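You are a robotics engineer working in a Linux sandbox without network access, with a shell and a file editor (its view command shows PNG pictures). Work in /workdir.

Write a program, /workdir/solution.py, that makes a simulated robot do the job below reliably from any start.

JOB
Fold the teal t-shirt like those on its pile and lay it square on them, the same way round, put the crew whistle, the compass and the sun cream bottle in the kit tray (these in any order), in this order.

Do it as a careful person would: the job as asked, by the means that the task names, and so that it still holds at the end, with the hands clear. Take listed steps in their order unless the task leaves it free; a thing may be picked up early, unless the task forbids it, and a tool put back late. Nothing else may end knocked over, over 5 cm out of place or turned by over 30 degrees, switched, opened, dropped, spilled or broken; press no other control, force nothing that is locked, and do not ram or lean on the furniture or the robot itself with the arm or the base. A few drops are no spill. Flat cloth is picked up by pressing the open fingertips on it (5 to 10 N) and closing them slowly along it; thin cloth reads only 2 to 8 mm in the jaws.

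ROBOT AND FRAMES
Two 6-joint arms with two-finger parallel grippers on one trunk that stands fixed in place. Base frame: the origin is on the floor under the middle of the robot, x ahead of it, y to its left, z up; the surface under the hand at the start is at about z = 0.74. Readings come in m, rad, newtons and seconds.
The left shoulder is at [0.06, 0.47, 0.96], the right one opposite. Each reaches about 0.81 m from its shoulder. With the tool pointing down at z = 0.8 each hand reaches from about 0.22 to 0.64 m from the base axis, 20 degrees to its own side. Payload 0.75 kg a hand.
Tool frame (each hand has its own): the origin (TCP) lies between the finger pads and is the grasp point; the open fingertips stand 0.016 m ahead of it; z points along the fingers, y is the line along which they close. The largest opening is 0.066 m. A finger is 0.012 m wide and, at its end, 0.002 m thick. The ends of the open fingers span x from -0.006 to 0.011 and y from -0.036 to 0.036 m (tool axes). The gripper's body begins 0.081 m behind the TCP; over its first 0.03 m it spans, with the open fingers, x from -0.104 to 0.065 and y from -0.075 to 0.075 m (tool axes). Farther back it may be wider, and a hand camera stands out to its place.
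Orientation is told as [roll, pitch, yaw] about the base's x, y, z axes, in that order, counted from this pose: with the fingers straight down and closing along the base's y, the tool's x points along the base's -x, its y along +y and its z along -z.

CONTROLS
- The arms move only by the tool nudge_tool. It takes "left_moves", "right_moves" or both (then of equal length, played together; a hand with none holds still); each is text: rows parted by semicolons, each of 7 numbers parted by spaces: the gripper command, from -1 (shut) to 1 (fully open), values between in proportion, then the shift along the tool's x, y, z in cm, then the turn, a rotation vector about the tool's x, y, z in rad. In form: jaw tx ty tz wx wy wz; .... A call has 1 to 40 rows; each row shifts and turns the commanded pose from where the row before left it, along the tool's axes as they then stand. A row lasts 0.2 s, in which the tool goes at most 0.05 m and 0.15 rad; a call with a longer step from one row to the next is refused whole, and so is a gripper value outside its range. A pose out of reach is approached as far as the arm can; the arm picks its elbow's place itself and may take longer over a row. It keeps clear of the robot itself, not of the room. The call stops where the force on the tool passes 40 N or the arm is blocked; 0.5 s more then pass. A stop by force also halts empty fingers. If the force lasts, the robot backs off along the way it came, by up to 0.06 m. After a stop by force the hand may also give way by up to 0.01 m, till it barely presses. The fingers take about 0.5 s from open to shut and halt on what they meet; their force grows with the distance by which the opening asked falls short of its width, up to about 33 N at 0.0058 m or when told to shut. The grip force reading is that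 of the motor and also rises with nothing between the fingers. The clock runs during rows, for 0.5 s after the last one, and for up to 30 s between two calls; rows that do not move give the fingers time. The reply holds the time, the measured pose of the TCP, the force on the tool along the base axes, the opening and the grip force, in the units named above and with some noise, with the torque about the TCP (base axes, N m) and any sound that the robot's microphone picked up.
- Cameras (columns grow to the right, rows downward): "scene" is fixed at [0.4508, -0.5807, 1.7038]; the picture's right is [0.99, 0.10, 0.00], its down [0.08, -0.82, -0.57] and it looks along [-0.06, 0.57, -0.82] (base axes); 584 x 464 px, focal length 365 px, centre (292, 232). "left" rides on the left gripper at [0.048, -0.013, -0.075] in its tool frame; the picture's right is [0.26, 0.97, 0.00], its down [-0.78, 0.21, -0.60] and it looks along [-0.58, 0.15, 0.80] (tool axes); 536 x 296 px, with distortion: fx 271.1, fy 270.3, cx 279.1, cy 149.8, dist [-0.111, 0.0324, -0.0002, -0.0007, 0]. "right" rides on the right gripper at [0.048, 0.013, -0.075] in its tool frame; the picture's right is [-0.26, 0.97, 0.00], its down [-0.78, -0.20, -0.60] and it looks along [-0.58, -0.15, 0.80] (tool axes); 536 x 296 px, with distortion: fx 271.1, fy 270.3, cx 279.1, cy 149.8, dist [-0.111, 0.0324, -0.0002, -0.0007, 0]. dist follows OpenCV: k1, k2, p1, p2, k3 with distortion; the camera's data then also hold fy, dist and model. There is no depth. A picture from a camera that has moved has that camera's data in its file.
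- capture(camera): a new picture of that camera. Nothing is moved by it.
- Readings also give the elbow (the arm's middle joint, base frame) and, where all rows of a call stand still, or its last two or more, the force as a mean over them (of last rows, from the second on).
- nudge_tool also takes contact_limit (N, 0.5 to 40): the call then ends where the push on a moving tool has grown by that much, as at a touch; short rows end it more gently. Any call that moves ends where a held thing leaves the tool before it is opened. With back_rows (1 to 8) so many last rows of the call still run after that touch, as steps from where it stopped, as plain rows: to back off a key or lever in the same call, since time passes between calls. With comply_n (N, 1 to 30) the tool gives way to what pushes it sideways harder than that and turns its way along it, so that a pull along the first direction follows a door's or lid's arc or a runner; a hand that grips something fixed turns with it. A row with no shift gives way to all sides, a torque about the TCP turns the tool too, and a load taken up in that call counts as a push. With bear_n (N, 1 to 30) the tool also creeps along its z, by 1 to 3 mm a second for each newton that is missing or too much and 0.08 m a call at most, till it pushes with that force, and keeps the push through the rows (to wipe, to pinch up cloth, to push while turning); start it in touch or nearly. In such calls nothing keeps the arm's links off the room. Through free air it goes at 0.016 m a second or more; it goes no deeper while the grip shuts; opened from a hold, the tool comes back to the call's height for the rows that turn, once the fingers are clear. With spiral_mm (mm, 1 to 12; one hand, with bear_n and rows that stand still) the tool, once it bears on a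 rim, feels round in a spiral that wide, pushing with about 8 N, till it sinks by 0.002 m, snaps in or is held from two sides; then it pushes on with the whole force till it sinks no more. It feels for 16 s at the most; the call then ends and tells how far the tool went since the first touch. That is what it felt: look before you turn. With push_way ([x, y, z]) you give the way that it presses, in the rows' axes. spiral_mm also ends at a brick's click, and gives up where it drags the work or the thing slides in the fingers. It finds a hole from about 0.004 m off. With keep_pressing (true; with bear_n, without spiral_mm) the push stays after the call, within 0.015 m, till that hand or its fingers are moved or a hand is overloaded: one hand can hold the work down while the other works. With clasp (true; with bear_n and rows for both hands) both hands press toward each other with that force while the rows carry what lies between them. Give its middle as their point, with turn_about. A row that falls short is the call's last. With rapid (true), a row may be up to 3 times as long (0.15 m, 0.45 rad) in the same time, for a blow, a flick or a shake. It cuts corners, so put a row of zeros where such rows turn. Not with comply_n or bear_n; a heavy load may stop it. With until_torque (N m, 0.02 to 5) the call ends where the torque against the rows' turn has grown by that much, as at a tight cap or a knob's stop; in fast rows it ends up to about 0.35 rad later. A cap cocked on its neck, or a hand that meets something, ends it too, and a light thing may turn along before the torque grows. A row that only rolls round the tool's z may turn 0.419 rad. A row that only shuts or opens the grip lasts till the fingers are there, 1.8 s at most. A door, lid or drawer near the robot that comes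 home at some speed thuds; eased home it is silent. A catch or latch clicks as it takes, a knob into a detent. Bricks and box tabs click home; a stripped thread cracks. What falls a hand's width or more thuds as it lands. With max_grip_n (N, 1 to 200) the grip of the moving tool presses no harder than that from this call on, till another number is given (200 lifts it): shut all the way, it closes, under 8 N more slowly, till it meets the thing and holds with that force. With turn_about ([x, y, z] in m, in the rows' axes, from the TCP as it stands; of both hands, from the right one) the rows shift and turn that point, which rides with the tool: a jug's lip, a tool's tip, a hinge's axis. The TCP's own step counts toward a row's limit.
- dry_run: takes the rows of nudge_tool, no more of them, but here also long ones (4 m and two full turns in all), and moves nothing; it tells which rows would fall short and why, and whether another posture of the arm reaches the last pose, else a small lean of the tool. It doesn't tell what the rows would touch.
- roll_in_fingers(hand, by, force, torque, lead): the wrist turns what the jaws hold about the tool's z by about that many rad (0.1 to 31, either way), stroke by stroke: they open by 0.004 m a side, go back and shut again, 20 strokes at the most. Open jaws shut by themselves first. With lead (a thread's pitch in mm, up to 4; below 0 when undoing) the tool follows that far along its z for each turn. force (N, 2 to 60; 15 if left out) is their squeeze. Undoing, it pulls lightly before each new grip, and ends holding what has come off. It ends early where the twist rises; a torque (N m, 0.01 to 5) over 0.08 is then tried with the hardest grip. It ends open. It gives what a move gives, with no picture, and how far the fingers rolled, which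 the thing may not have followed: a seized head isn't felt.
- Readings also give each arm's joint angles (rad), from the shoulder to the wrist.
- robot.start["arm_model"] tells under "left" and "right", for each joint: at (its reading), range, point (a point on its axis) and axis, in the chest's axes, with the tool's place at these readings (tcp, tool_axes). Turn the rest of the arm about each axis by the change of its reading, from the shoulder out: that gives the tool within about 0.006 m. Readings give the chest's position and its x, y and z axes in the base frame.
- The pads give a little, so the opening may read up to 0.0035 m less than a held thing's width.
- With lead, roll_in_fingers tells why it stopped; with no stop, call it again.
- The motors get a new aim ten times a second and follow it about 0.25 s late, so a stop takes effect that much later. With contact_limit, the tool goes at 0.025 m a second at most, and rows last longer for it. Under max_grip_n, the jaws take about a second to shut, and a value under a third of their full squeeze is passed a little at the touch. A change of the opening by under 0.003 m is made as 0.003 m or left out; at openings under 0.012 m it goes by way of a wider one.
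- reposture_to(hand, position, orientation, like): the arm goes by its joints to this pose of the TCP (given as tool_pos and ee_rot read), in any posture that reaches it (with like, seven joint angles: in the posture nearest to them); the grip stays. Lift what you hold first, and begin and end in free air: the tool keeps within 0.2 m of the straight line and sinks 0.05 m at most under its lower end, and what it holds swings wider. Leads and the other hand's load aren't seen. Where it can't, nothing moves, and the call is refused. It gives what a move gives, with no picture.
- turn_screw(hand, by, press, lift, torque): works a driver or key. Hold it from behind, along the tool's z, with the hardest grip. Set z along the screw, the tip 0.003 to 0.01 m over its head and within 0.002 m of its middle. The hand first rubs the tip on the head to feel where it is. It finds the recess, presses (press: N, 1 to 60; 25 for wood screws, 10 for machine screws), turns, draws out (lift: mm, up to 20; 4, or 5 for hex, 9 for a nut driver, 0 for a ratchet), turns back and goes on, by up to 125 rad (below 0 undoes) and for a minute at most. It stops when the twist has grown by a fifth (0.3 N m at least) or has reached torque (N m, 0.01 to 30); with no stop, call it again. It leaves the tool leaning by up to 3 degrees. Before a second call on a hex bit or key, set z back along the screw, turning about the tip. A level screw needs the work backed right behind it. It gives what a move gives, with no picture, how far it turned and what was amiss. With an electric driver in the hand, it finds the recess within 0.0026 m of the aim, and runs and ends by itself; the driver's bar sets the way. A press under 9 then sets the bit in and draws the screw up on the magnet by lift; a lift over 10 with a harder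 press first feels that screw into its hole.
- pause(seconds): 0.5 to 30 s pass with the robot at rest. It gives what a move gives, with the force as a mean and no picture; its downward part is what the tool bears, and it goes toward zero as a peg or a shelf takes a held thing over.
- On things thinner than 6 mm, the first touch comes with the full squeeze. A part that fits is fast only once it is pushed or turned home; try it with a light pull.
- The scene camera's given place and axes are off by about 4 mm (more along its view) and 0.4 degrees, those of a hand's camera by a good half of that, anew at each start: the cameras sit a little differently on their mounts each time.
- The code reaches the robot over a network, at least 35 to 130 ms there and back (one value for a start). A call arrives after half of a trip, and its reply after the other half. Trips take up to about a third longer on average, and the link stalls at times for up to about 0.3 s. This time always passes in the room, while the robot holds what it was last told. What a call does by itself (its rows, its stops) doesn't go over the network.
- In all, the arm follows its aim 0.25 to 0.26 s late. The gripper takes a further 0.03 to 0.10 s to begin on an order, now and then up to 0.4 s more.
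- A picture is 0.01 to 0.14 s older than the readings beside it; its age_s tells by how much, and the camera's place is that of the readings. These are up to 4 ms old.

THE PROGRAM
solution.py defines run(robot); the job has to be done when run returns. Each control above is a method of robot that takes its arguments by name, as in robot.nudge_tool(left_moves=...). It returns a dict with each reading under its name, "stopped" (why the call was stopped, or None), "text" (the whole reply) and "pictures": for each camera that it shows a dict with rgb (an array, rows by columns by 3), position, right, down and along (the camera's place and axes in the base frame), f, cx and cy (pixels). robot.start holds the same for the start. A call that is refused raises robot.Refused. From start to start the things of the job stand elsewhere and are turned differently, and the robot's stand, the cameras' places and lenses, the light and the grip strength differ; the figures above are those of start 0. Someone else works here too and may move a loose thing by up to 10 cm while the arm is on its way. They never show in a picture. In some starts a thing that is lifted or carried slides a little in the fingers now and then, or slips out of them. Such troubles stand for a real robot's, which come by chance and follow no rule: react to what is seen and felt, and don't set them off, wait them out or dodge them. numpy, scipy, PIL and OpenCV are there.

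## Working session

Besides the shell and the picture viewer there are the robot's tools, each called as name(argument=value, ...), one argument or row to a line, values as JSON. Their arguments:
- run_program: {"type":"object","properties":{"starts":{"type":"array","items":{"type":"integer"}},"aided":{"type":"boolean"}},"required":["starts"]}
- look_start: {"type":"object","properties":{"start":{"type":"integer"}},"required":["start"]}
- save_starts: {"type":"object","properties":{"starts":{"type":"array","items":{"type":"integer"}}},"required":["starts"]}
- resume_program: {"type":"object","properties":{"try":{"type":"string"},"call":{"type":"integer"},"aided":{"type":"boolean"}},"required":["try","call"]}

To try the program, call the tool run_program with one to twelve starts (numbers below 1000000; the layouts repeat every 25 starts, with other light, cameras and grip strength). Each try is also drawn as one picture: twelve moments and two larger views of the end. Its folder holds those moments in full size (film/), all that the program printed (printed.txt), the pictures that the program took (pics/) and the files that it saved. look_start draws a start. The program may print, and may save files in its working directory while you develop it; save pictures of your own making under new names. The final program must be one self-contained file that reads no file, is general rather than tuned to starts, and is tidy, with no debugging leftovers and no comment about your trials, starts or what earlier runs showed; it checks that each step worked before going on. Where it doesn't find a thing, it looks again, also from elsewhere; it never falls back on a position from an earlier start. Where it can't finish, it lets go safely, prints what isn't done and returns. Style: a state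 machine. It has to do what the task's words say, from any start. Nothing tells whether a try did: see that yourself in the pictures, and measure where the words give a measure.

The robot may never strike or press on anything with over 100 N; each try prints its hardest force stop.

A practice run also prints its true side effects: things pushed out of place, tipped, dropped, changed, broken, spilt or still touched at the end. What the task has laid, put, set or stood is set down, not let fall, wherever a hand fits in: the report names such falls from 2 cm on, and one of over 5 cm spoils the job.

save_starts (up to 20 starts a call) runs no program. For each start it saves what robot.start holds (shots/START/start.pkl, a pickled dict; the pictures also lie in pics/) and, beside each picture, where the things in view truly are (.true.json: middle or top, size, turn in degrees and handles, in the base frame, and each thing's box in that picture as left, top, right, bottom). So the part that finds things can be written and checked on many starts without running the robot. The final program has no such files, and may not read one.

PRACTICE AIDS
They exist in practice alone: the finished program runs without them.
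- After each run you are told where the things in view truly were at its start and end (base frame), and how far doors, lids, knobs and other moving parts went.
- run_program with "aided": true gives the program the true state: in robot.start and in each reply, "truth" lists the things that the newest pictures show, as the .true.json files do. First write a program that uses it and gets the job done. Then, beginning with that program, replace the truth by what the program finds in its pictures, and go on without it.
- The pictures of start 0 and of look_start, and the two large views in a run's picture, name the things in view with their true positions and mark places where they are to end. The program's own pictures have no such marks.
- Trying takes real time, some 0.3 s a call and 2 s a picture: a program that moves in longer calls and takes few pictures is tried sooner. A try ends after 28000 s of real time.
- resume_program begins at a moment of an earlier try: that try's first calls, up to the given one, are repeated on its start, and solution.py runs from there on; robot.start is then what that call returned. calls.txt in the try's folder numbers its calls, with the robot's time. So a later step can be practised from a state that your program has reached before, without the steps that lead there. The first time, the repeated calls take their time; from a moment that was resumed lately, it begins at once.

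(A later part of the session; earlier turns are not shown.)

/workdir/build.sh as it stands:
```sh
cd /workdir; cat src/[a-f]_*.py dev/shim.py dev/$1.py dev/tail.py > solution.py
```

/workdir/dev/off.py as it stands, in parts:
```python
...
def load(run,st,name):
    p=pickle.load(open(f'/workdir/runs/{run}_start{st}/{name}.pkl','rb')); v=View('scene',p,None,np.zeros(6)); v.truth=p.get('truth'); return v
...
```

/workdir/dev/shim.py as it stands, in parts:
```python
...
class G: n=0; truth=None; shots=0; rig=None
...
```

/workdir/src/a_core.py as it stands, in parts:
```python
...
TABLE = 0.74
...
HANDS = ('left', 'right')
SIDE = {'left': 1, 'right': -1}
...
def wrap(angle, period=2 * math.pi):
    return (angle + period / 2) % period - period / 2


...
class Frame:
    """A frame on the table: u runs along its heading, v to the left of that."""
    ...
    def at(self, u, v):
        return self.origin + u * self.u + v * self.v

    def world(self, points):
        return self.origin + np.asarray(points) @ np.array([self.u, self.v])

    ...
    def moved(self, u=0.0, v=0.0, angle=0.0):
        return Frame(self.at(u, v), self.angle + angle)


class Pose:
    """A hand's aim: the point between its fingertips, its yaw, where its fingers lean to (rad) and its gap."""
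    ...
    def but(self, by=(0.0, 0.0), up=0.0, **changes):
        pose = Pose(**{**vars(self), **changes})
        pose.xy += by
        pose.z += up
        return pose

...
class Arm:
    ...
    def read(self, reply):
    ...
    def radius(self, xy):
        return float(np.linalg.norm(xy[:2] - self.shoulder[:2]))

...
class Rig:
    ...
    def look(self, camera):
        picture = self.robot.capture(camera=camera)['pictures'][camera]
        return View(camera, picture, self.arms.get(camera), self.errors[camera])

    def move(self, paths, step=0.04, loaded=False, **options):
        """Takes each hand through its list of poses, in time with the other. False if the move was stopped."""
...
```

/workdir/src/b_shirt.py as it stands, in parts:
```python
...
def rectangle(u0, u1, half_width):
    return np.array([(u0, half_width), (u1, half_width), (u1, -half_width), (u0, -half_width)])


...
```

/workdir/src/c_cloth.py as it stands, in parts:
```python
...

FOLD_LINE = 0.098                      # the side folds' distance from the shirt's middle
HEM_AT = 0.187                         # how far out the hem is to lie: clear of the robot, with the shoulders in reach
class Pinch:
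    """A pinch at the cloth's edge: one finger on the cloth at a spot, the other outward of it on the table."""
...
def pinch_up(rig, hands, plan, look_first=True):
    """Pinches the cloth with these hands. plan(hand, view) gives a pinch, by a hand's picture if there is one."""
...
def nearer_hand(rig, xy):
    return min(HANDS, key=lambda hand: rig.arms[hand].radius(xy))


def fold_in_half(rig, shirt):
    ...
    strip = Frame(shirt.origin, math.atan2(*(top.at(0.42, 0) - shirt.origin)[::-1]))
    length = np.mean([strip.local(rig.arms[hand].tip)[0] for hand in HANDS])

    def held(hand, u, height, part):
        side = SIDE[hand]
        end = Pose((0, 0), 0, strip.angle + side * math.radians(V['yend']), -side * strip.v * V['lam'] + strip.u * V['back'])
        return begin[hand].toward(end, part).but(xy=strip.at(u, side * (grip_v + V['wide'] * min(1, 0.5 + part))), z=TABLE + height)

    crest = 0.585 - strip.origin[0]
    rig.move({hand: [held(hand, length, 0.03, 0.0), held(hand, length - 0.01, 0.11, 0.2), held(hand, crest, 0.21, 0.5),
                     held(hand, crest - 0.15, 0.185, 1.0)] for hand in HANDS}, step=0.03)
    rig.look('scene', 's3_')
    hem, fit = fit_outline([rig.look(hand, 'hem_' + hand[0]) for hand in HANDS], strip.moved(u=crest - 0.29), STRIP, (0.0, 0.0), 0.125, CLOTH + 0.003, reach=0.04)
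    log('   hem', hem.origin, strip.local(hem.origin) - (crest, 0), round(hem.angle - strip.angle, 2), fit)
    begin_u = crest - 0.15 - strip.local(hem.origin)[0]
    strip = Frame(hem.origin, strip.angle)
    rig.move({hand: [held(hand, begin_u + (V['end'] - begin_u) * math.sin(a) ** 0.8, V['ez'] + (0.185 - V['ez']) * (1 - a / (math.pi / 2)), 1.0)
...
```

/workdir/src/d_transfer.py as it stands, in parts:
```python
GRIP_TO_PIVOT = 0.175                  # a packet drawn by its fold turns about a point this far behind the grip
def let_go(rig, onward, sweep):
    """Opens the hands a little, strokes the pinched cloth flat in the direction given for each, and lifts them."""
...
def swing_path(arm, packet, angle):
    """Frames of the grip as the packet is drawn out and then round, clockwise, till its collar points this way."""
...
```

```bash
cd /workdir && cat src/d_transfer.py dev/shim.py dev/e15.py dev/tail.py
```

```text
GRIP_TO_PIVOT = 0.175                  # a packet drawn by its fold turns about a point this far behind the grip


def let_go(rig, onward, sweep):
    """Opens the hands a little, strokes the pinched cloth flat in the direction given for each, and lifts them."""
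    paths = {}
    for hand, direction in onward.items():
        wide = rig.arms[hand].goal.but(gap=V['rgap'])
        swept = wide.but(by=direction * sweep, up=V['sup'])
        paths[hand] = [wide, wide.but(by=direction * 0.002), swept, swept.but(by=direction * 0.005, up=0.09)]
    rig.move(paths, step=0.025)


def find_packet(rig, guess, z=TABLE + 0.012):
    """The frame of a folded shirt, with its origin in the middle of the fold and u toward the collar."""
    view = rig.look_down('right', guess.at(0.11, 0), 1.16)
    packet, fit = fit_outline([view], guess, rectangle(0, 0.4, FOLD_LINE), (0.07, 0.0), 0.16, z, turn_spread=0.2)
    near = side_of(view, packet, (-1, 0), (-0.03, -0.05), (0.03, 0.05), z)
    left = side_of(view, packet, (0, 1), (0.02, 0.06), (0.2, 0.13), z)
    right = side_of(view, packet, (0, -1), (0.02, -0.13), (0.2, -0.06), z)
    far = side_of(view, packet, (1, 0), (0.17, -0.025), (0.28, 0.025), z - 0.008)
    log('   packet', guess.local(packet.origin), round(packet.angle - guess.angle, 3), fit, np.round([near, left, right, far], 3))
    near, left, right, far = np.where(np.isnan([near, left, right, far]), (0, FOLD_LINE, FOLD_LINE, 0.22), (near, left, right, far))
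    return packet.moved(-near, (left - right) / 2), far + near + 0.011, left + right


def swing_path(arm, packet, angle):
    """Frames of the grip as the packet is drawn out and then round, clockwise, till its collar points this way."""
    pivot = packet.moved(u=0.01 + GRIP_TO_PIVOT)
    path = []
    while pivot.angle > angle + 0.16:
        ahead = pivot.moved(u=-0.015)
        if pivot.origin[0] < V['px'] and pivot.u[0] < -0.5 and arm.radius(ahead.at(-GRIP_TO_PIVOT, 0)) < 0.705:
            pivot = ahead
        else:
            pivot = pivot.moved(u=-0.001, angle=-0.1)
        path.append(pivot.moved(u=-GRIP_TO_PIVOT))
    return path


def swing_round(rig, packet, angle):
    left = rig.arms['left']
    hand = 'left' if max(left.radius(grip.origin) for grip in swing_path(left, packet, angle)) < 0.72 else 'right'
    arm, inset = rig.arms[hand], V['ti']
    G.tag = 'swing'
    pinch = Pinch(packet.at(inset, 0), -packet.u, packet.angle - math.pi / 2, inset + 0.018, packet.u * 0.04, 14.0, 0.02)
    pinch.lean += packet.v * np.sign(packet.v @ (pinch.spot - arm.shoulder[:2])) * np.clip(8 * (arm.radius(packet.origin) - 0.59), 0, 0.7)
    if hand == 'left':
        rig.move({'right': [Pose((0.32, -0.45), 0.98, gap=0.04)]})
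    pinch_up(rig, [hand], lambda hand, view: pinch, look_first=False)
    grips = swing_path(arm, packet, angle)
    path = [arm.goal.but(z=TABLE + V['sz'])] + [Pose(grip.origin, TABLE + V['sz'], grip.angle - math.pi / 2) for grip in grips]
    last = grips[-1]
    rig.move({hand: path + [path[-1].but(z=TABLE + 0.018, by=-last.u * 0.005, lean=-last.u * 0.1)]}, step=0.025)
    let_go(rig, {hand: -last.u}, 0.01)
    if hand == 'left':
        rig.move({'left': [Pose((0.34, 0.36), 0.95, gap=0.04)]})
    return last.moved(u=-0.03, angle=-0.13)


def draw_onto(rig, packet, length, width, pile):
    arm, inset = rig.arms['right'], V['si']
    G.tag = 'side'
    pinch_up(rig, ['right'], lambda hand, view: Pinch(packet.at(V['su'], inset - width / 2), -packet.v, packet.angle, inset + 0.018,
                                                      packet.v * 0.04, 14.0, 0.02), look_first=False)
    grip = packet.local(arm.tip)
    end = pile.moved(u=-length / 2).at(*grip + (0, -V['sloss']))
    held = arm.goal.but(yaw=pile.angle, lean=(0, 0))
    edge = pile.at(grip[0] - length / 2, PILE_WIDTH / 2)
    rig.move({'right': [arm.goal.but(z=TABLE + 0.03), held.but(xy=edge + pile.v * 0.04, z=PILE_TOP + V['ch']),
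                        held.but(xy=edge - pile.v * 0.04, z=PILE_TOP + V['ch'])]}, step=0.02)
    rig.look('scene', 'climb')
    rig.move({'right': [held.but(xy=end + pile.v * 0.05, z=PILE_TOP + 0.035), held.but(xy=end, z=PILE_TOP + 0.02)]}, step=0.02)
    rig.look('right', 'held')
    let_go(rig, {'right': -pile.v}, 0.025)

# ================= dev shim
import os, re, time, pickle
from PIL import Image
np.set_printoptions(precision=4, suppress=True, linewidth=200)
LOG=open('log.txt','w'); T0=time.time()
def log(*a): print(*a,file=LOG,flush=True)
START=int(re.findall(r'start(\d+)',os.getcwd())[-1]) if 'start' in os.getcwd() else 0
import sys as _sys
_move,_look,_take,_init=Rig.move,Rig.look,Rig.take,Rig.__init__
class G: n=0; truth=None; shots=0; rig=None
def init(s,robot):
    if 'arm_model' not in robot.start: robot.start['arm_model']=pickle.load(open('/workdir/shots/0/start.pkl','rb'))['arm_model']
    _init(s,robot); s.reply=robot.start; G.truth=robot.start.get('truth'); G.rig=s
def take(s,reply):
    G.n+=1
    for l in reply['text'].split('\n'):
        if any(w in l for w in ('short','sound','heard','reach','body')): log('      !',l[:230])
    return _take(s,reply)
def move(s,paths,*a,**k):
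    ok=_move(s,paths,*a,**k); f=_sys._getframe(1)
    for h in paths:
        A=s.arms[h]
        log(f"{f.f_code.co_name[:10]:10s} c{G.n} t={s.reply['time']:.0f}/{time.time()-T0:.0f} {h[0]} {np.round(A.tip,3)} e={np.round((A.tip-paths[h][-1].point)*1000)} tilt={math.degrees(math.acos(min(1,-A.axes[2,2]))):.0f} F={np.round(A.force)} gap={A.gap}",(s.stopped or '')[:90])
    return ok
def thing(name):
    c=[t for t in G.truth or [] if t['name']==name and 'centre' in t]
    return max(c,key=lambda t:t['centre'][2]) if c else None
def look(s,camera,name=None):
    out=s.robot.capture(camera=camera); G.n+=1; v=View(camera,out['pictures'][camera],s.arms.get(camera),s.errors[camera]); name=name or f'{_sys._getframe(1).f_code.co_name}_{camera[0]}'
    k=0
    while os.path.exists(f'{name}{k}.pkl'): k+=1
    name=f'{name}{k}'; p=dict(out['pictures'][camera]); p.update(position=v.position,right=v.axes[:,0],down=v.axes[:,1],along=v.axes[:,2],truth=out.get('truth'))
    pickle.dump(p,open(name+'.pkl','wb')); Image.fromarray(v.rgb).save(name+'.png')
    if camera=='scene' and out.get('truth'):
        G.truth=out['truth']; t=thing('teal t-shirt')
        if t: log('    ',name,'c%d'%G.n,t.get('own_corners'),t.get('neck'),t.get('top_z'))
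    return v
_correct=Rig.correct
def correct(s,errors):
    pickle.dump(errors,open('errors.pkl','wb')); _correct(s,errors)
    for h in HANDS: log('offsets',h,np.round(np.degrees(errors[h][6:]),1))
Rig.move,Rig.look,Rig.take,Rig.__init__,Rig.correct=move,look,take,init,correct
B=dict(hback=0.28,hin=0.006,gu=0.40,gv=0.068,phi=50,ggap=0.054,yend=-90,lam=0.42,back=0.0,wide=0.014,end=0.025,ez=0.03,rgap=0.025,sweep=0.04,sup=-0.004,ti=0.036,sz=0.028,px=0.435,si=0.044,su=0.115,sloss=0.022,ch=0.06)
VARIANTS={1:dict(),5:dict(yend=-60),9:dict(yend=-110),19:dict(yend=-30,lam=0.3),18:dict(yend=-60,wide=0.022),20:dict(wide=0.022),12:dict(yend=-60,gu=0.408,gv=0.064,phi=42,ggap=0.046,wide=0.012),7:dict(gu=0.408,gv=0.064,phi=42,ggap=0.046,wide=0.012),
 10:dict(yend=-60,sup=-0.012),2:dict(sup=-0.012,rgap=0.016)}
V=dict(B,**VARIANTS.get(START,{}))
def run(robot):
    rig=Rig(robot); rig.park(); view=rig.look('scene','s0_'); shirt=find_flat_shirt(view); log(V); t=thing('folded teal t-shirt')
    shirt=calibrate([view],shirt)[0]
    shirt,errors,fit=calibrate([view]+calibration_views(rig,shirt),shirt); rig.correct(errors); log('shirt',shirt.origin,shirt.angle,fit)
    true=Frame(t['centre'][:2],math.radians(t['yaw']+90))
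    v=rig.look_down('right',true.origin,1.18)
    pile,fit=fit_outline([v],true,rectangle(-0.1145,0.3,0.0945),(-0.04,0),0.14,PILE_TOP-0.008); log('   pile',true.local(pile.origin),pile.angle-true.angle,fit)
    pickle.dump(vars(pile),open('pile.pkl','wb'))
    try:
        shirt=fold_hem_corners(rig,shirt)
        fold_sleeves(rig,shirt); rig.look('scene','s2_'); pickle.dump(vars(shirt),open('shirt.pkl','wb'))
        packet=fold_in_half(rig,shirt)
        packet,length,width=find_packet(rig,packet); rig.look('scene','f_')
        packet=swing_round(rig,packet,pile.angle)
        packet,length,width=find_packet(rig,packet); rig.look('scene','p_')
        draw_onto(rig,packet,length,width,pile)
        find_packet(rig,pile.moved(u=-0.115),PILE_TOP+0.008)
    except Failed as e: log('FAILED',e)
    rig.park(); rig.look('scene','s6_'); t=thing('teal t-shirt')
    log('RESULT',np.round(true.local(t['centre']),3),'neck',np.round(true.local(t['neck']),3),np.round(true.local(t['corners']),3).tolist(),t['top_z'])

_run=run
def run(robot):
    try: _run(robot)
    except Exception:
        import traceback; log('CRASH',traceback.format_exc())
```

View /workdir/start0/pics/000_scene.png

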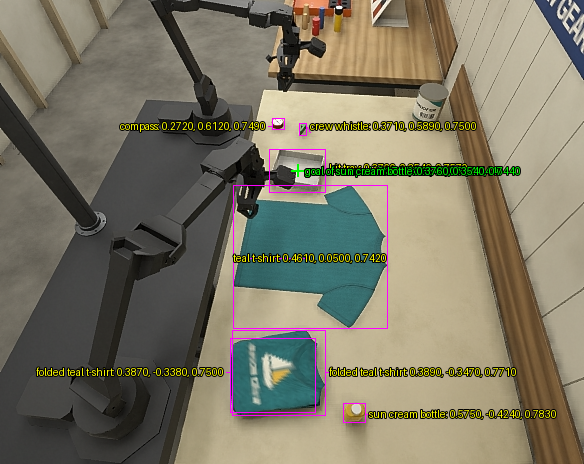

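```bash
cd /workdir && cat shots/0/pics/*scene*.true.json | head -c 5000; echo; ls shots/0/pics; cat dev/show.py dev/off.py dev/tr.py dev/sum.sh; cat dev/e14.py; ls runs | tail -30
```

```text
{"time_s": 0.0, "things": [{"name": "teal t-shirt", "centre": [0.461, 0.05, 0.742], "corners": [[0.229, -0.117, 0.742], [0.576, -0.203, 0.743], [0.576, 0.302, 0.743], [0.23, 0.216, 0.742]], "top_z": 0.748, "own_corners": [[0.229, -0.117, 0.742], [0.23, 0.216, 0.742], [0.576, 0.302, 0.743], [0.576, -0.203, 0.743]], "lies_open": 1.0, "neck": [0.664, 0.05, 0.742], "box": [233, 185, 387, 328]}, {"name": "crew whistle", "centre": [0.371, 0.589, 0.75], "size": [0.056, 0.023, 0.02], "yaw": -113.0, "tilt": 0, "foot_top_z": [0.74, 0.76], "box": [299, 123, 306, 135]}, {"name": "kit tray", "top": [0.376, 0.354, 0.744], "size": [0.14, 0.16], "yaw": -97.0}, {"name": "compass", "centre": [0.272, 0.612, 0.749], "size": [0.048, 0.048, 0.019], "yaw": 41.0, "tilt": 0, "foot_top_z": [0.74, 0.759], "box": [272, 118, 284, 129]}, {"name": "sun cream bottle", "centre": [0.575, -0.424, 0.783], "size": [0.042, 0.028, 0.086], "yaw": 8.0, "tilt": 0, "foot_top_z": [0.74, 0.826], "box": [343, 403, 365, 422]}, {"name": "kit tray", "centre": [0.376, 0.354, 0.757], "size": [0.15, 0.17, 0.035], "yaw": -97.0, "tilt": 0, "foot_top_z": [0.74, 0.775], "box": [269, 149, 325, 192]}, {"name": "folded teal t-shirt", "centre": [0.389, -0.347, 0.771], "size": [0.189, 0.229, 0.021], "yaw": -77.0, "tilt": 0, "foot_top_z": [0.761, 0.782], "box": [232, 330, 325, 415]}, {"name": "folded teal t-shirt", "centre": [0.387, -0.338, 0.75], "size": [0.189, 0.229, 0.021], "yaw": -79.0, "tilt": 0, "foot_top_z": [0.738, 0.762], "box": [230, 338, 315, 412]}]}
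000_left.json
000_left.png
000_left.true.json
000_right.json
000_right.png
000_right.true.json
000_scene.json
000_scene.png
000_scene.true.json
"""show.py run starts cols name:x:y:half:z ...  (z<0: crop of the raw picture round the point at |z|)"""
exec(open('/workdir/dev/off.py').read())
run,sts,cols=sys.argv[1],sys.argv[2].split(','),int(sys.argv[3]); N=int(os.environ.get('N',300)); ims=[]
for st in sts:
  r=run
  if '/' in st: r,st=st.split('/')
  for spec in sys.argv[4:]:
    n,*a=spec.split(':')
    try: v=load(r,st,n)
    except Exception: ims.append(np.zeros((N,N,3),np.uint8)); continue
    if not a: im=cv2.resize(v.rgb,(N,N*v.rgb.shape[0]//v.rgb.shape[1]),interpolation=cv2.INTER_AREA)
    else:
        if a[0]=='p':
            T=max([t for t in load('016' if not os.path.exists(f'/workdir/runs/{r}_start{st}/s0_0.pkl') else r,st,'s0_0').truth if t['name']=='folded teal t-shirt'],key=lambda t:t['centre'][2]); a=T['centre'][:2]+a[1:]
        elif a[0]=='c':
            T=None; c=cloth_and_table(v)[0]; c=cv2.erode(c,square(15)); k,lab,stats,cen=cv2.connectedComponentsWithStats(c); i=1+np.argmin(np.linalg.norm(cen[1:]-(279,120),axis=1)/np.sqrt(stats[1:,4])); a=list(v.on_level([cen[i]],0.755)[0])+a[1:]
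        else: T=None
        x,y,h,z=map(float,a)
        if z>0:
            im=ortho(v,z,x-h,x+h,y-h,y+h,2*h/N)[:N,:N].copy()
            if T: draw(im,Frame(T['centre'][:2],math.radians(T['yaw']+90)).world(rectangle(-0.1145,0.1145,0.0945)),x+h,y+h,2*h/N,(255,60,60))
        else:
            P=np.array([x,y,-z]); p=v.project(P); w=h*v.lens[0,0]/np.linalg.norm(P-v.position); s=N/(2*w)
            im=cv2.warpAffine(v.rgb,np.array([[s,0,N/2-s*p[0]],[0,s,N/2-s*p[1]]]),(N,N),flags=cv2.INTER_CUBIC)
    im=np.clip(im*1.25,0,255).astype(np.uint8); cv2.putText(im,f'{st} {n}',(2,12),0,0.45,(0,0,255),1); ims.append(im)
save(ims,cols)
import pickle,json,time,sys,glob,os
from PIL import Image
for f in sorted(glob.glob('/workdir/src/[a-b]*.py')): exec(open(f).read())
np.set_printoptions(precision=3,suppress=True,linewidth=200)
def load(run,st,name):
    p=pickle.load(open(f'/workdir/runs/{run}_start{st}/{name}.pkl','rb')); v=View('scene',p,None,np.zeros(6)); v.truth=p.get('truth'); return v
def ortho(v,z,x0,x1,y0,y1,res):
    return v.sample(v.rgb,grid(Frame((x1,y1),math.pi),(0,x1-x0),(0,y1-y0),res),z)
def draw(im,P,x1,y1,res,col,closed=True):
    q=np.round((np.array([y1,x1])-np.asarray(P)[:,::-1])/res*8).astype(np.int32)
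    if closed: cv2.polylines(im,[q],True,col,1,cv2.LINE_AA,3)
    else:
        for a in q//8: cv2.circle(im,(int(a[0]),int(a[1])),0,col,-1)
def save(ims,cols,f='/workdir/dev/t.png'):
    H=max(i.shape[0] for i in ims); W=max(i.shape[1] for i in ims); ims=[np.pad(i,((0,H-i.shape[0]),(0,W-i.shape[1]),(0,0))) for i in ims]
    ims+=[ims[0]*0]*(-len(ims)%cols); Image.fromarray(np.vstack([np.hstack(ims[i:i+cols]) for i in range(0,len(ims),cols)])).save(f)
exec(open('/workdir/dev/off.py').read())
import re
run=sys.argv[1]
for st in sys.argv[2].split(','):
    try:
        txt=open(f'/workdir/runs/{run}_start{st}/log.txt').read()
        g=lambda n:[t for t in load(run,st,n).truth if t['name']=='teal t-shirt'][0]
        s2,f=g('s2_0'),g('f_0'); h=np.mean(f['own_corners'][:2],0); P=re.findall(r'packet \[.*\] (\S+) \[.*\] \[(.*)\]',txt)
        print(st,'hem0',np.mean(s2['own_corners'][:2],0)[:2],'hem',h[:2],'neck-hem',(np.array(f['neck'])-h)[:2],'slv v',np.round([c[1]-f['neck'][1] for c in f['own_corners'][2:]],3),'top',f['top_z'],'|',' / '.join('%s %s'%(a,' '.join(b.split()[1:])) for a,b in P))
    except Exception as e: print(st,repr(e))
r=$1; shift; for s in $(echo $1 | tr ',' ' '); do echo -n "== $s: "; grep  "${2:-!\|FAILED\|CRASH\|RESULT}" /workdir/runs/${r}_start$s/log.txt | sed 's/hand out of reach, approached as far as the arm can//; s/(1 is at the shoulder)//; s/  */ /g' | cut -c1-${3:-110} | head -${4:-9} | tr '\n' '|'; echo; done
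B=dict(rgap=0.025,sweep=0.04,sup=-0.004,fi=0.036,stretch=0.002,E=(0.48,0.0),rho=-0.25,fz=0.022,fback=0.2,ti=0.036,sz=0.028,px=0.46,si=0.036,su=0.115,sloss=0.0,ch=0.06)
V=dict(B)
def resume(robot,run):
    d=f'/workdir/runs/{run}_start{START}/'; rig=Rig(robot); rig.correct(pickle.load(open(d+'errors.pkl','rb')))
    for h,y in (('left',math.pi/2),('right',-math.pi/2)): rig.arms[h].goal.yaw=y; rig.arms[h].stand()
    G.truth=pickle.load(open(d+'s0_0.pkl','rb'))['truth']
    p=pickle.load(open(d+'pile.pkl','rb')); return rig,Frame(p['origin'],p['angle']),open(d+'log.txt').read()
def run(robot):
    rig,pile,text=resume(robot,'016'); t=thing('folded teal t-shirt'); true=Frame(t['centre'][:2],math.radians(t['yaw']+90))
    x,y,a=map(float,re.search(r'packet \[ *(\S+) +(\S+?) *\] (\S+)',text).groups())
    try:
        packet,length,width=find_packet(rig,Frame((x,y),a))
        packet=turn_over(rig,packet,length)
        packet,length,width=find_packet(rig,packet); rig.look('scene','f_')
        packet=swing_round(rig,packet,pile.angle)
        packet,length,width=find_packet(rig,packet); rig.look('scene','p_')
        draw_onto(rig,packet,length,width,pile)
        find_packet(rig,pile.moved(u=-0.115),PILE_TOP+0.008)
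    except Failed as e: log('FAILED',e)
    rig.park(); rig.look('scene','s6_'); t=thing('teal t-shirt')
    log('RESULT',np.round(true.local(t['centre']),3),'neck',np.round(true.local(t['neck']),3),np.round(true.local(t['corners']),3).tolist(),t['top_z'])
015_start7
015_start9
016_start1
016_start10
016_start18
016_start19
016_start20
016_start5
016_start7
016_start9
017_start9
018_start9
019_start1
019_start12
019_start18
019_start19
019_start20
019_start5
019_start7
019_start9
020_start1
020_start10
020_start12
020_start18
020_start19
020_start2
020_start20
020_start5
020_start7
020_start9
```

```bash
cd /workdir && cat > dev/clear.py <<'E'
exec(open('/workdir/dev/off.py').read())
def rect(t):
    return Frame(t['centre'][:2],math.radians(t['yaw'])).world(rectangle(-t['size'][0]/2,t['size'][0]/2,t['size'][1]/2))
def dist(P,p): return -cv2.pointPolygonTest((P*1000).astype(np.float32),(float(p[0]*1000),float(p[1]*1000)),True)/1000
for s in range(25):
    T={}
    for cam in ('left','right','scene'):
        for t in json.load(open(f'shots/{s}/pics/000_{cam}.true.json'))['things']:
            if 'centre' in t and (t['name'] not in T or t['centre'][2]>=T[t['name']]['centre'][2]): T[t['name']]=t
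    y=T['teal t-shirt']['centre'][1]; p=(0.435,y)
    print(s,y,*['%s (%.2f,%.2f,%d) %.3f'%(n.split()[0][:4],*T[n]['centre'][:2],T[n]['yaw'],dist(rect(T[n]),p)) if n in T else '-' for n in ('kit tray','folded teal t-shirt','crew whistle','compass','sun cream bottle')],sep=' | ')
E
python dev/clear.py; bash dev/sum.sh 020 5,12,7,10,19,9 'packet\|swing_r' 120 8
```

```text
0 | 0.05 | kit (0.38,0.35,-97) 0.220 | fold (0.39,-0.35,-77) 0.283 | crew (0.37,0.59,-113) 0.513 | comp (0.27,0.61,41) 0.553 | sun (0.57,-0.42,8) 0.478
1 | 0.05 | kit (0.32,0.34,-88) 0.220 | fold (0.34,-0.30,-91) 0.259 | crew (0.24,0.55,-21) 0.509 | comp (0.39,0.49,152) 0.406 | sun (0.61,-0.25,-87) 0.323
2 | 0.05 | kit (0.31,0.40,-83) 0.292 | fold (0.37,-0.33,-104) 0.290 | crew (0.46,0.48,179) 0.416 | comp (0.46,0.54,-172) 0.458 | sun (0.63,-0.34,150) 0.405
3 | 0.05 | kit (0.34,0.38,-59) 0.257 | fold (0.35,-0.32,-88) 0.270 | crew (0.51,0.33,82) 0.256 | comp (0.32,0.53,176) 0.465 | sun (0.55,-0.29,-130) 0.333
4 | 0.05 | kit (0.39,0.37,-74) 0.245 | fold (0.35,-0.29,-89) 0.242 | crew (0.50,0.57,-150) 0.497 | comp (0.24,0.45,18) 0.418 | sun (0.57,-0.26,113) 0.314
5 | 0.05 | kit (0.32,0.35,-89) 0.225 | fold (0.36,-0.29,-99) 0.258 | crew (0.58,0.36,-48) 0.321 | comp (0.39,0.50,116) 0.423 | sun (0.65,-0.34,-10) 0.422
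6 | 0.05 | kit (0.39,0.36,-84) 0.239 | fold (0.36,-0.31,-97) 0.271 | crew (0.45,0.54,-91) 0.464 | comp (0.28,0.53,-58) 0.473 | sun (0.64,-0.30,-4) 0.384
7 | 0.05 | kit (0.32,0.36,-91) 0.236 | fold (0.35,-0.32,-83) 0.263 | crew (0.58,0.35,-175) 0.313 | comp (0.41,0.53,24) 0.452 | sun (0.61,-0.26,-82) 0.333
8 | 0.05 | kit (0.39,0.34,-89) 0.221 | fold (0.40,-0.34,-100) 0.295 | crew (0.32,0.48,-80) 0.417 | comp (0.26,0.54,58) 0.484 | sun (0.59,-0.31,176) 0.372
9 | 0.05 | kit (0.36,0.37,-123) 0.213 | fold (0.35,-0.29,-100) 0.260 | crew (0.27,0.52,-11) 0.471 | comp (0.33,0.64,39) 0.564 | sun (0.58,-0.35,83) 0.404
10 | 0.05 | kit (0.27,0.34,-87) 0.228 | fold (0.31,-0.32,-74) 0.251 | crew (0.31,0.51,-61) 0.443 | comp (0.45,0.36,-50) 0.278 | sun (0.59,-0.23,27) 0.306
11 | 0.05 | kit (0.31,0.37,-94) 0.245 | fold (0.39,-0.32,-92) 0.277 | crew (0.50,0.41,-114) 0.332 | comp (0.40,0.53,-59) 0.451 | sun (0.62,-0.30,171) 0.370
12 | 0.05 | kit (0.33,0.37,-15) 0.226 | fold (0.34,-0.29,-90) 0.248 | crew (0.47,0.49,68) 0.410 | comp (0.33,0.58,-53) 0.513 | sun (0.56,-0.27,-154) 0.327
13 | 0.05 | kit (0.31,0.38,-75) 0.275 | fold (0.36,-0.30,-81) 0.238 | crew (0.33,0.59,42) 0.529 | comp (0.54,0.38,-84) 0.310 | sun (0.54,-0.27,34) 0.320
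14 | 0.05 | kit (0.40,0.37,-89) 0.242 | fold (0.36,-0.29,-93) 0.247 | crew (0.40,0.58,111) 0.505 | comp (0.24,0.54,64) 0.488 | sun (0.54,-0.42,-91) 0.453
15 | 0.05 | kit (0.35,0.35,-72) 0.239 | fold (0.35,-0.30,-85) 0.244 | crew (0.43,0.52,171) 0.454 | comp (0.31,0.63,-23) 0.562 | sun (0.55,-0.27,-41) 0.317
16 | 0.05 | kit (0.33,0.36,-89) 0.237 | fold (0.42,-0.34,-75) 0.278 | crew (0.45,0.49,101) 0.411 | comp (0.36,0.56,14) 0.491 | sun (0.61,-0.23,-132) 0.312
17 | 0.05 | kit (0.32,0.35,-83) 0.242 | fold (0.35,-0.29,-93) 0.251 | crew (0.53,0.45,164) 0.399 | comp (0.29,0.58,-165) 0.521 | sun (0.54,-0.30,-29) 0.345
18 | 0.0 | kit (0.31,0.39,-81) 0.324 | - | crew (0.59,0.30,105) 0.310 | comp (0.33,0.59,21) 0.572 | sun (0.53,-0.30,-43) 0.289
19 | 0.05 | kit (0.34,0.38,-110) 0.235 | fold (0.40,-0.34,-106) 0.291 | crew (0.38,0.52,-171) 0.463 | comp (0.30,0.59,-1) 0.525 | sun (0.70,-0.31,-34) 0.421
20 | -0.05 | kit (0.53,0.41,168) 0.384 | - | crew (0.28,0.40,14) 0.465 | comp (0.38,0.48,83) 0.504 | sun (0.64,-0.32,172) 0.310
21 | 0.05 | kit (0.39,0.39,-92) 0.267 | fold (0.29,-0.30,-93) 0.260 | crew (0.48,0.53,106) 0.448 | comp (0.28,0.58,115) 0.526 | sun (0.55,-0.39,-133) 0.427
22 | 0.05 | kit (0.41,0.41,18) 0.260 | fold (0.41,-0.34,-79) 0.281 | crew (0.50,0.58,-115) 0.509 | comp (0.26,0.34,-85) 0.306 | sun (0.67,-0.41,-166) 0.502
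23 | 0.05 | kit (0.55,0.46,-11) 0.335 | fold (0.33,-0.30,-90) 0.252 | crew (0.41,0.55,62) 0.466 | comp (0.26,0.30,-105) 0.270 | sun (0.51,-0.27,-86) 0.307
24 | 0.05 | kit (0.31,0.34,-83) 0.229 | fold (0.38,-0.32,-98) 0.279 | crew (0.47,0.53,134) 0.449 | comp (0.37,0.59,-78) 0.521 | sun (0.60,-0.25,-171) 0.325
== 5:  packet [0.0183 0.0201] -0.143 [0.208 0.204] [0.001 0.114 0.098 0.234]|swing_roun c68 t=126/920 r [0.256 0.011 0.758] e=[ 2. 2. -0.] tilt=5 F=[-5. -8. 2.] gap=0.0034 | packet [ 0.0054 -0.0029] 0.005 [0.26 0.18] [-0.001 0.098 0.107 0.224]| packet [-0.0002 -0.0033] 0.008 [0.124 0.172] [0.001 0.111 0.103 0.223]|
== 12:  packet [0.037 0.013] -0.033 [0.336 0.208] [0.001 0.1 0.099 0.224]|swing_roun c70 t=120/996 r [ 0.269 -0.019 0.76 ] e=[2. 2. 2.] tilt=6 F=[-4. -7. 1.] gap=0.0035 | packet [ 0.003 -0.0051] 0.023 [0.352 0.196] [-0. 0.099 0.098 0.221]| packet [0.0034 0.0029] 0.025 [0.26 0.2 ] [0.002 0.1 0.108 0.223]|
== 7:  packet [ 0.0076 -0.0056] 0.013 [0.152 0.212] [0.001 0.106 0.102 0.217]|swing_roun c68 t=125/952 r [ 0.26 -0.027 0.757] e=[-0. 1. -1.] tilt=6 F=[-4. -7. 2.] gap=0.0036 | packet [0.0048 0.006 ] -0.022 [0.288 0.164] [-0.002 0.096 0.095 0.216]| packet [0.0153 0.0155] -0.193 [0.184 0.096] [0.01 0.112 0.098 0.213]|
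== 10:  packet [ 0.0353 -0.0014] -0.062 [0.164 0.2 ] [0.001 0.116 0.098 0.24 ]|swing_roun c64 t=117/826 r [ 0.284 -0.045 0.761] e=[5. 2. 3.] tilt=5 F=[-3. -5. 2.] gap=0.0035 | packet [-0.0016 0.0055] -0.024 [0.256 0.192] [-0.001 0.099 0.113 0.237]| packet [0.0036 0.0091] -0.033 [0.16 0.14] [-0.001 0.099 0.122 0.227]|
== 19:  packet [0.0358 0.0089] -0.04 [0.236 0.208] [0.001 0.091 0.095 0.247]|swing_roun c70 t=124/861 r [0.255 0.048 0.759] e=[1. 1. 1.] tilt=6 F=[ -4. -10. 2.] gap=0.0035 | packet [ 0. -0.0047] -0.15 [0.216 0.132] [-0. 0.098 0.085 0.24 ]| packet [-0.0162 -0.0005] -0.003 [0.384 0.112] [-0.002 0.096 0.095 0.234]|
== 9:  packet [0.0153 0.0004] -0.041 [0.156 0.204] [0.001 0.113 0.099 0.215]|swing_roun c69 t=127/835 r [0.255 0.037 0.759] e=[2. 3. 1.] tilt=5 F=[-3. -8. 2.] gap=0.0035 | packet [-0.0003 0.0045] -0.035 [0.256 0.132] [-0. 0.099 0.104 0.212]| packet [0.0039 0.0085] -0.135 [0.092 0.152] [-0. 0.118 0.104 0.221]|
```

```bash
cd /workdir && python - <<'E'
import re
s=open('src/c_cloth.py').read()
s=s.replace("FOLD_LINE = 0.098 ","FOLD_LINE = 0.092 ")
a=s.index("    crest = 0.585 - strip.origin[0]")
s=s[:a]+'''    crest = V['crest'] - strip.origin[0]
    hem = crest - 0.28
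    path = [(length, 0.03, 0.0), (length - 0.01, 0.11, 0.2), (crest, 0.21, 0.5), (crest - 0.15, 0.185, 1.0)]
    path += [(crest - 0.15 + (hem + V['end'] - crest + 0.15) * math.sin(a) ** 0.8, 0.185 + (V['ez'] - 0.185) * a / (math.pi / 2), 1.0)
             for a in np.linspace(0, math.pi / 2, 5)[1:]]
    rig.move({hand: [held(hand, *place) for place in path] for hand in HANDS}, step=0.03)
    rig.look('scene', 's3_')
    let_go(rig, {hand: -strip.u for hand in HANDS}, V['sweep'])
    rig.move({hand: [Pose((0.34, strip.origin[1] + SIDE[hand] * 0.3), 0.95, gap=0.04)] for hand in HANDS})
    return strip.moved(u=hem + 0.208, angle=math.pi)
'''
open('src/c_cloth.py','w').write(s)
s=open('src/d_transfer.py').read()
a=s.index("def swing_path"); b=s.index("def draw_onto")
s=s[:a]+'''def swing_path(arm, packet, angle):
    """Frames of the grip as the packet is drawn out and then round, by the arm's side, till its collar points this way."""
    pivot, path = packet.moved(u=0.01 + GRIP_TO_PIVOT), []
    while abs(wrap(pivot.angle - angle)) > V['stop'] and len(path) < 80:
        ahead = pivot.moved(u=-0.015)
        if pivot.origin[0] < V['px'] and pivot.u[0] < -0.5 and arm.radius(ahead.at(-GRIP_TO_PIVOT, 0)) < 0.705:
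            aside = wrap(math.atan2(pivot.origin[1] - 0.025, -0.25) - pivot.angle)
            pivot = ahead.moved(angle=np.clip(aside, -0.05, 0.05) * (arm.side > 0))
        else:
            pivot = pivot.moved(u=-0.001, angle=min(0.1, abs(wrap(pivot.angle - angle)) - V['stop'] + 1e-3) * arm.side)
        path.append(pivot.moved(u=-GRIP_TO_PIVOT))
    return path


def swing_round(rig, packet, angle):
    hand = nearer_hand(rig, packet.origin - (0.0, 0.015))
    arm, inset = rig.arms[hand], V['ti']
    packet = Frame(packet.origin, -arm.side * math.pi + wrap(packet.angle - math.pi))
    across = arm.side * math.pi / 2
    G.tag = 'swing'
    pinch = Pinch(packet.at(inset, 0), -packet.u, packet.angle + across, inset + 0.018, packet.u * 0.04, 14.0, 0.02)
    pinch.lean += packet.v * np.sign(packet.v @ (pinch.spot - arm.shoulder[:2])) * np.clip(8 * (arm.radius(packet.origin) - 0.59), 0, 0.7)
    if hand == 'left':
        rig.move({'right': [Pose((0.32, -0.45), 0.98, gap=0.04)]})
    pinch_up(rig, [hand], lambda hand, view: pinch, look_first=False)
    grips = swing_path(arm, packet, angle)
    path = [arm.goal.but(z=TABLE + V['sz'])] + [Pose(grip.origin, TABLE + V['sz'], grip.angle + across) for grip in grips]
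    last = grips[-1]
    rig.move({hand: path + [path[-1].but(z=TABLE + 0.018, by=-last.u * 0.005, lean=-last.u * 0.1)]}, step=0.025)
    let_go(rig, {hand: -last.u}, 0.01)
    if hand == 'left':
        rig.move({'left': [Pose((0.34, 0.36), 0.95, gap=0.04)]})
    return Frame(last.at(-0.03, 0), angle)


'''+s[b:]
open('src/d_transfer.py','w').write(s)
s=open('dev/e15.py').read()
s=re.sub(r"B=dict.*?\nV=",'''B=dict(hback=0.28,hin=0.006,gu=0.405,gv=0.063,phi=45,ggap=0.05,yend=-45,lam=0.3,back=0.0,wide=0.008,end=0.05,ez=0.03,rgap=0.025,sweep=0.04,sup=-0.004,ti=0.036,sz=0.028,px=0.44,si=0.044,su=0.115,sloss=0.022,ch=0.06,crest=0.575,stop=0.12)
VARIANTS={5:dict(sweep=0.025,end=0.04),9:dict(yend=-60),19:dict(yend=-20),18:dict(end=0.06),20:dict(wide=0.012),12:dict(wide=0.004),7:dict(ez=0.02,sup=0.0),
 10:dict(yend=-60,back=-0.25),2:dict(back=-0.25)}
V=''',s,flags=re.S)
open('dev/e15.py','w').write(s)
E
bash build.sh e15 && python dev/fake.py 9 | tail -3; grep -A12 CRASH /tmp/fake_start9/log.txt; grep swing_r /tmp/fake_start9/log.txt
```

```text
JOINT LIMIT right [ 0.63  1.15  0.    1.06 -0.28 -0.35  0.22] call 52
JOINT LIMIT right [ 0.63  1.12  0.    1.01 -0.74 -0.15  0.68] call 52
time 162.20000000000002 calls 84
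swing_roun c60 t=113/4 r [ 0.32  -0.456  0.989] e=[-0. -6.  9.] tilt=2 F=[0 0 0] gap=0.039996000000000004 
swing_roun c66 t=131/4 l [0.284 0.122 0.759] e=[-3. -1.  1.] tilt=7 F=[0 0 0] gap=0.004 
swing_roun c68 t=136/4 l [0.343 0.364 0.952] e=[3. 4. 2.] tilt=2 F=[0 0 0] gap=0.039996000000000004 
```

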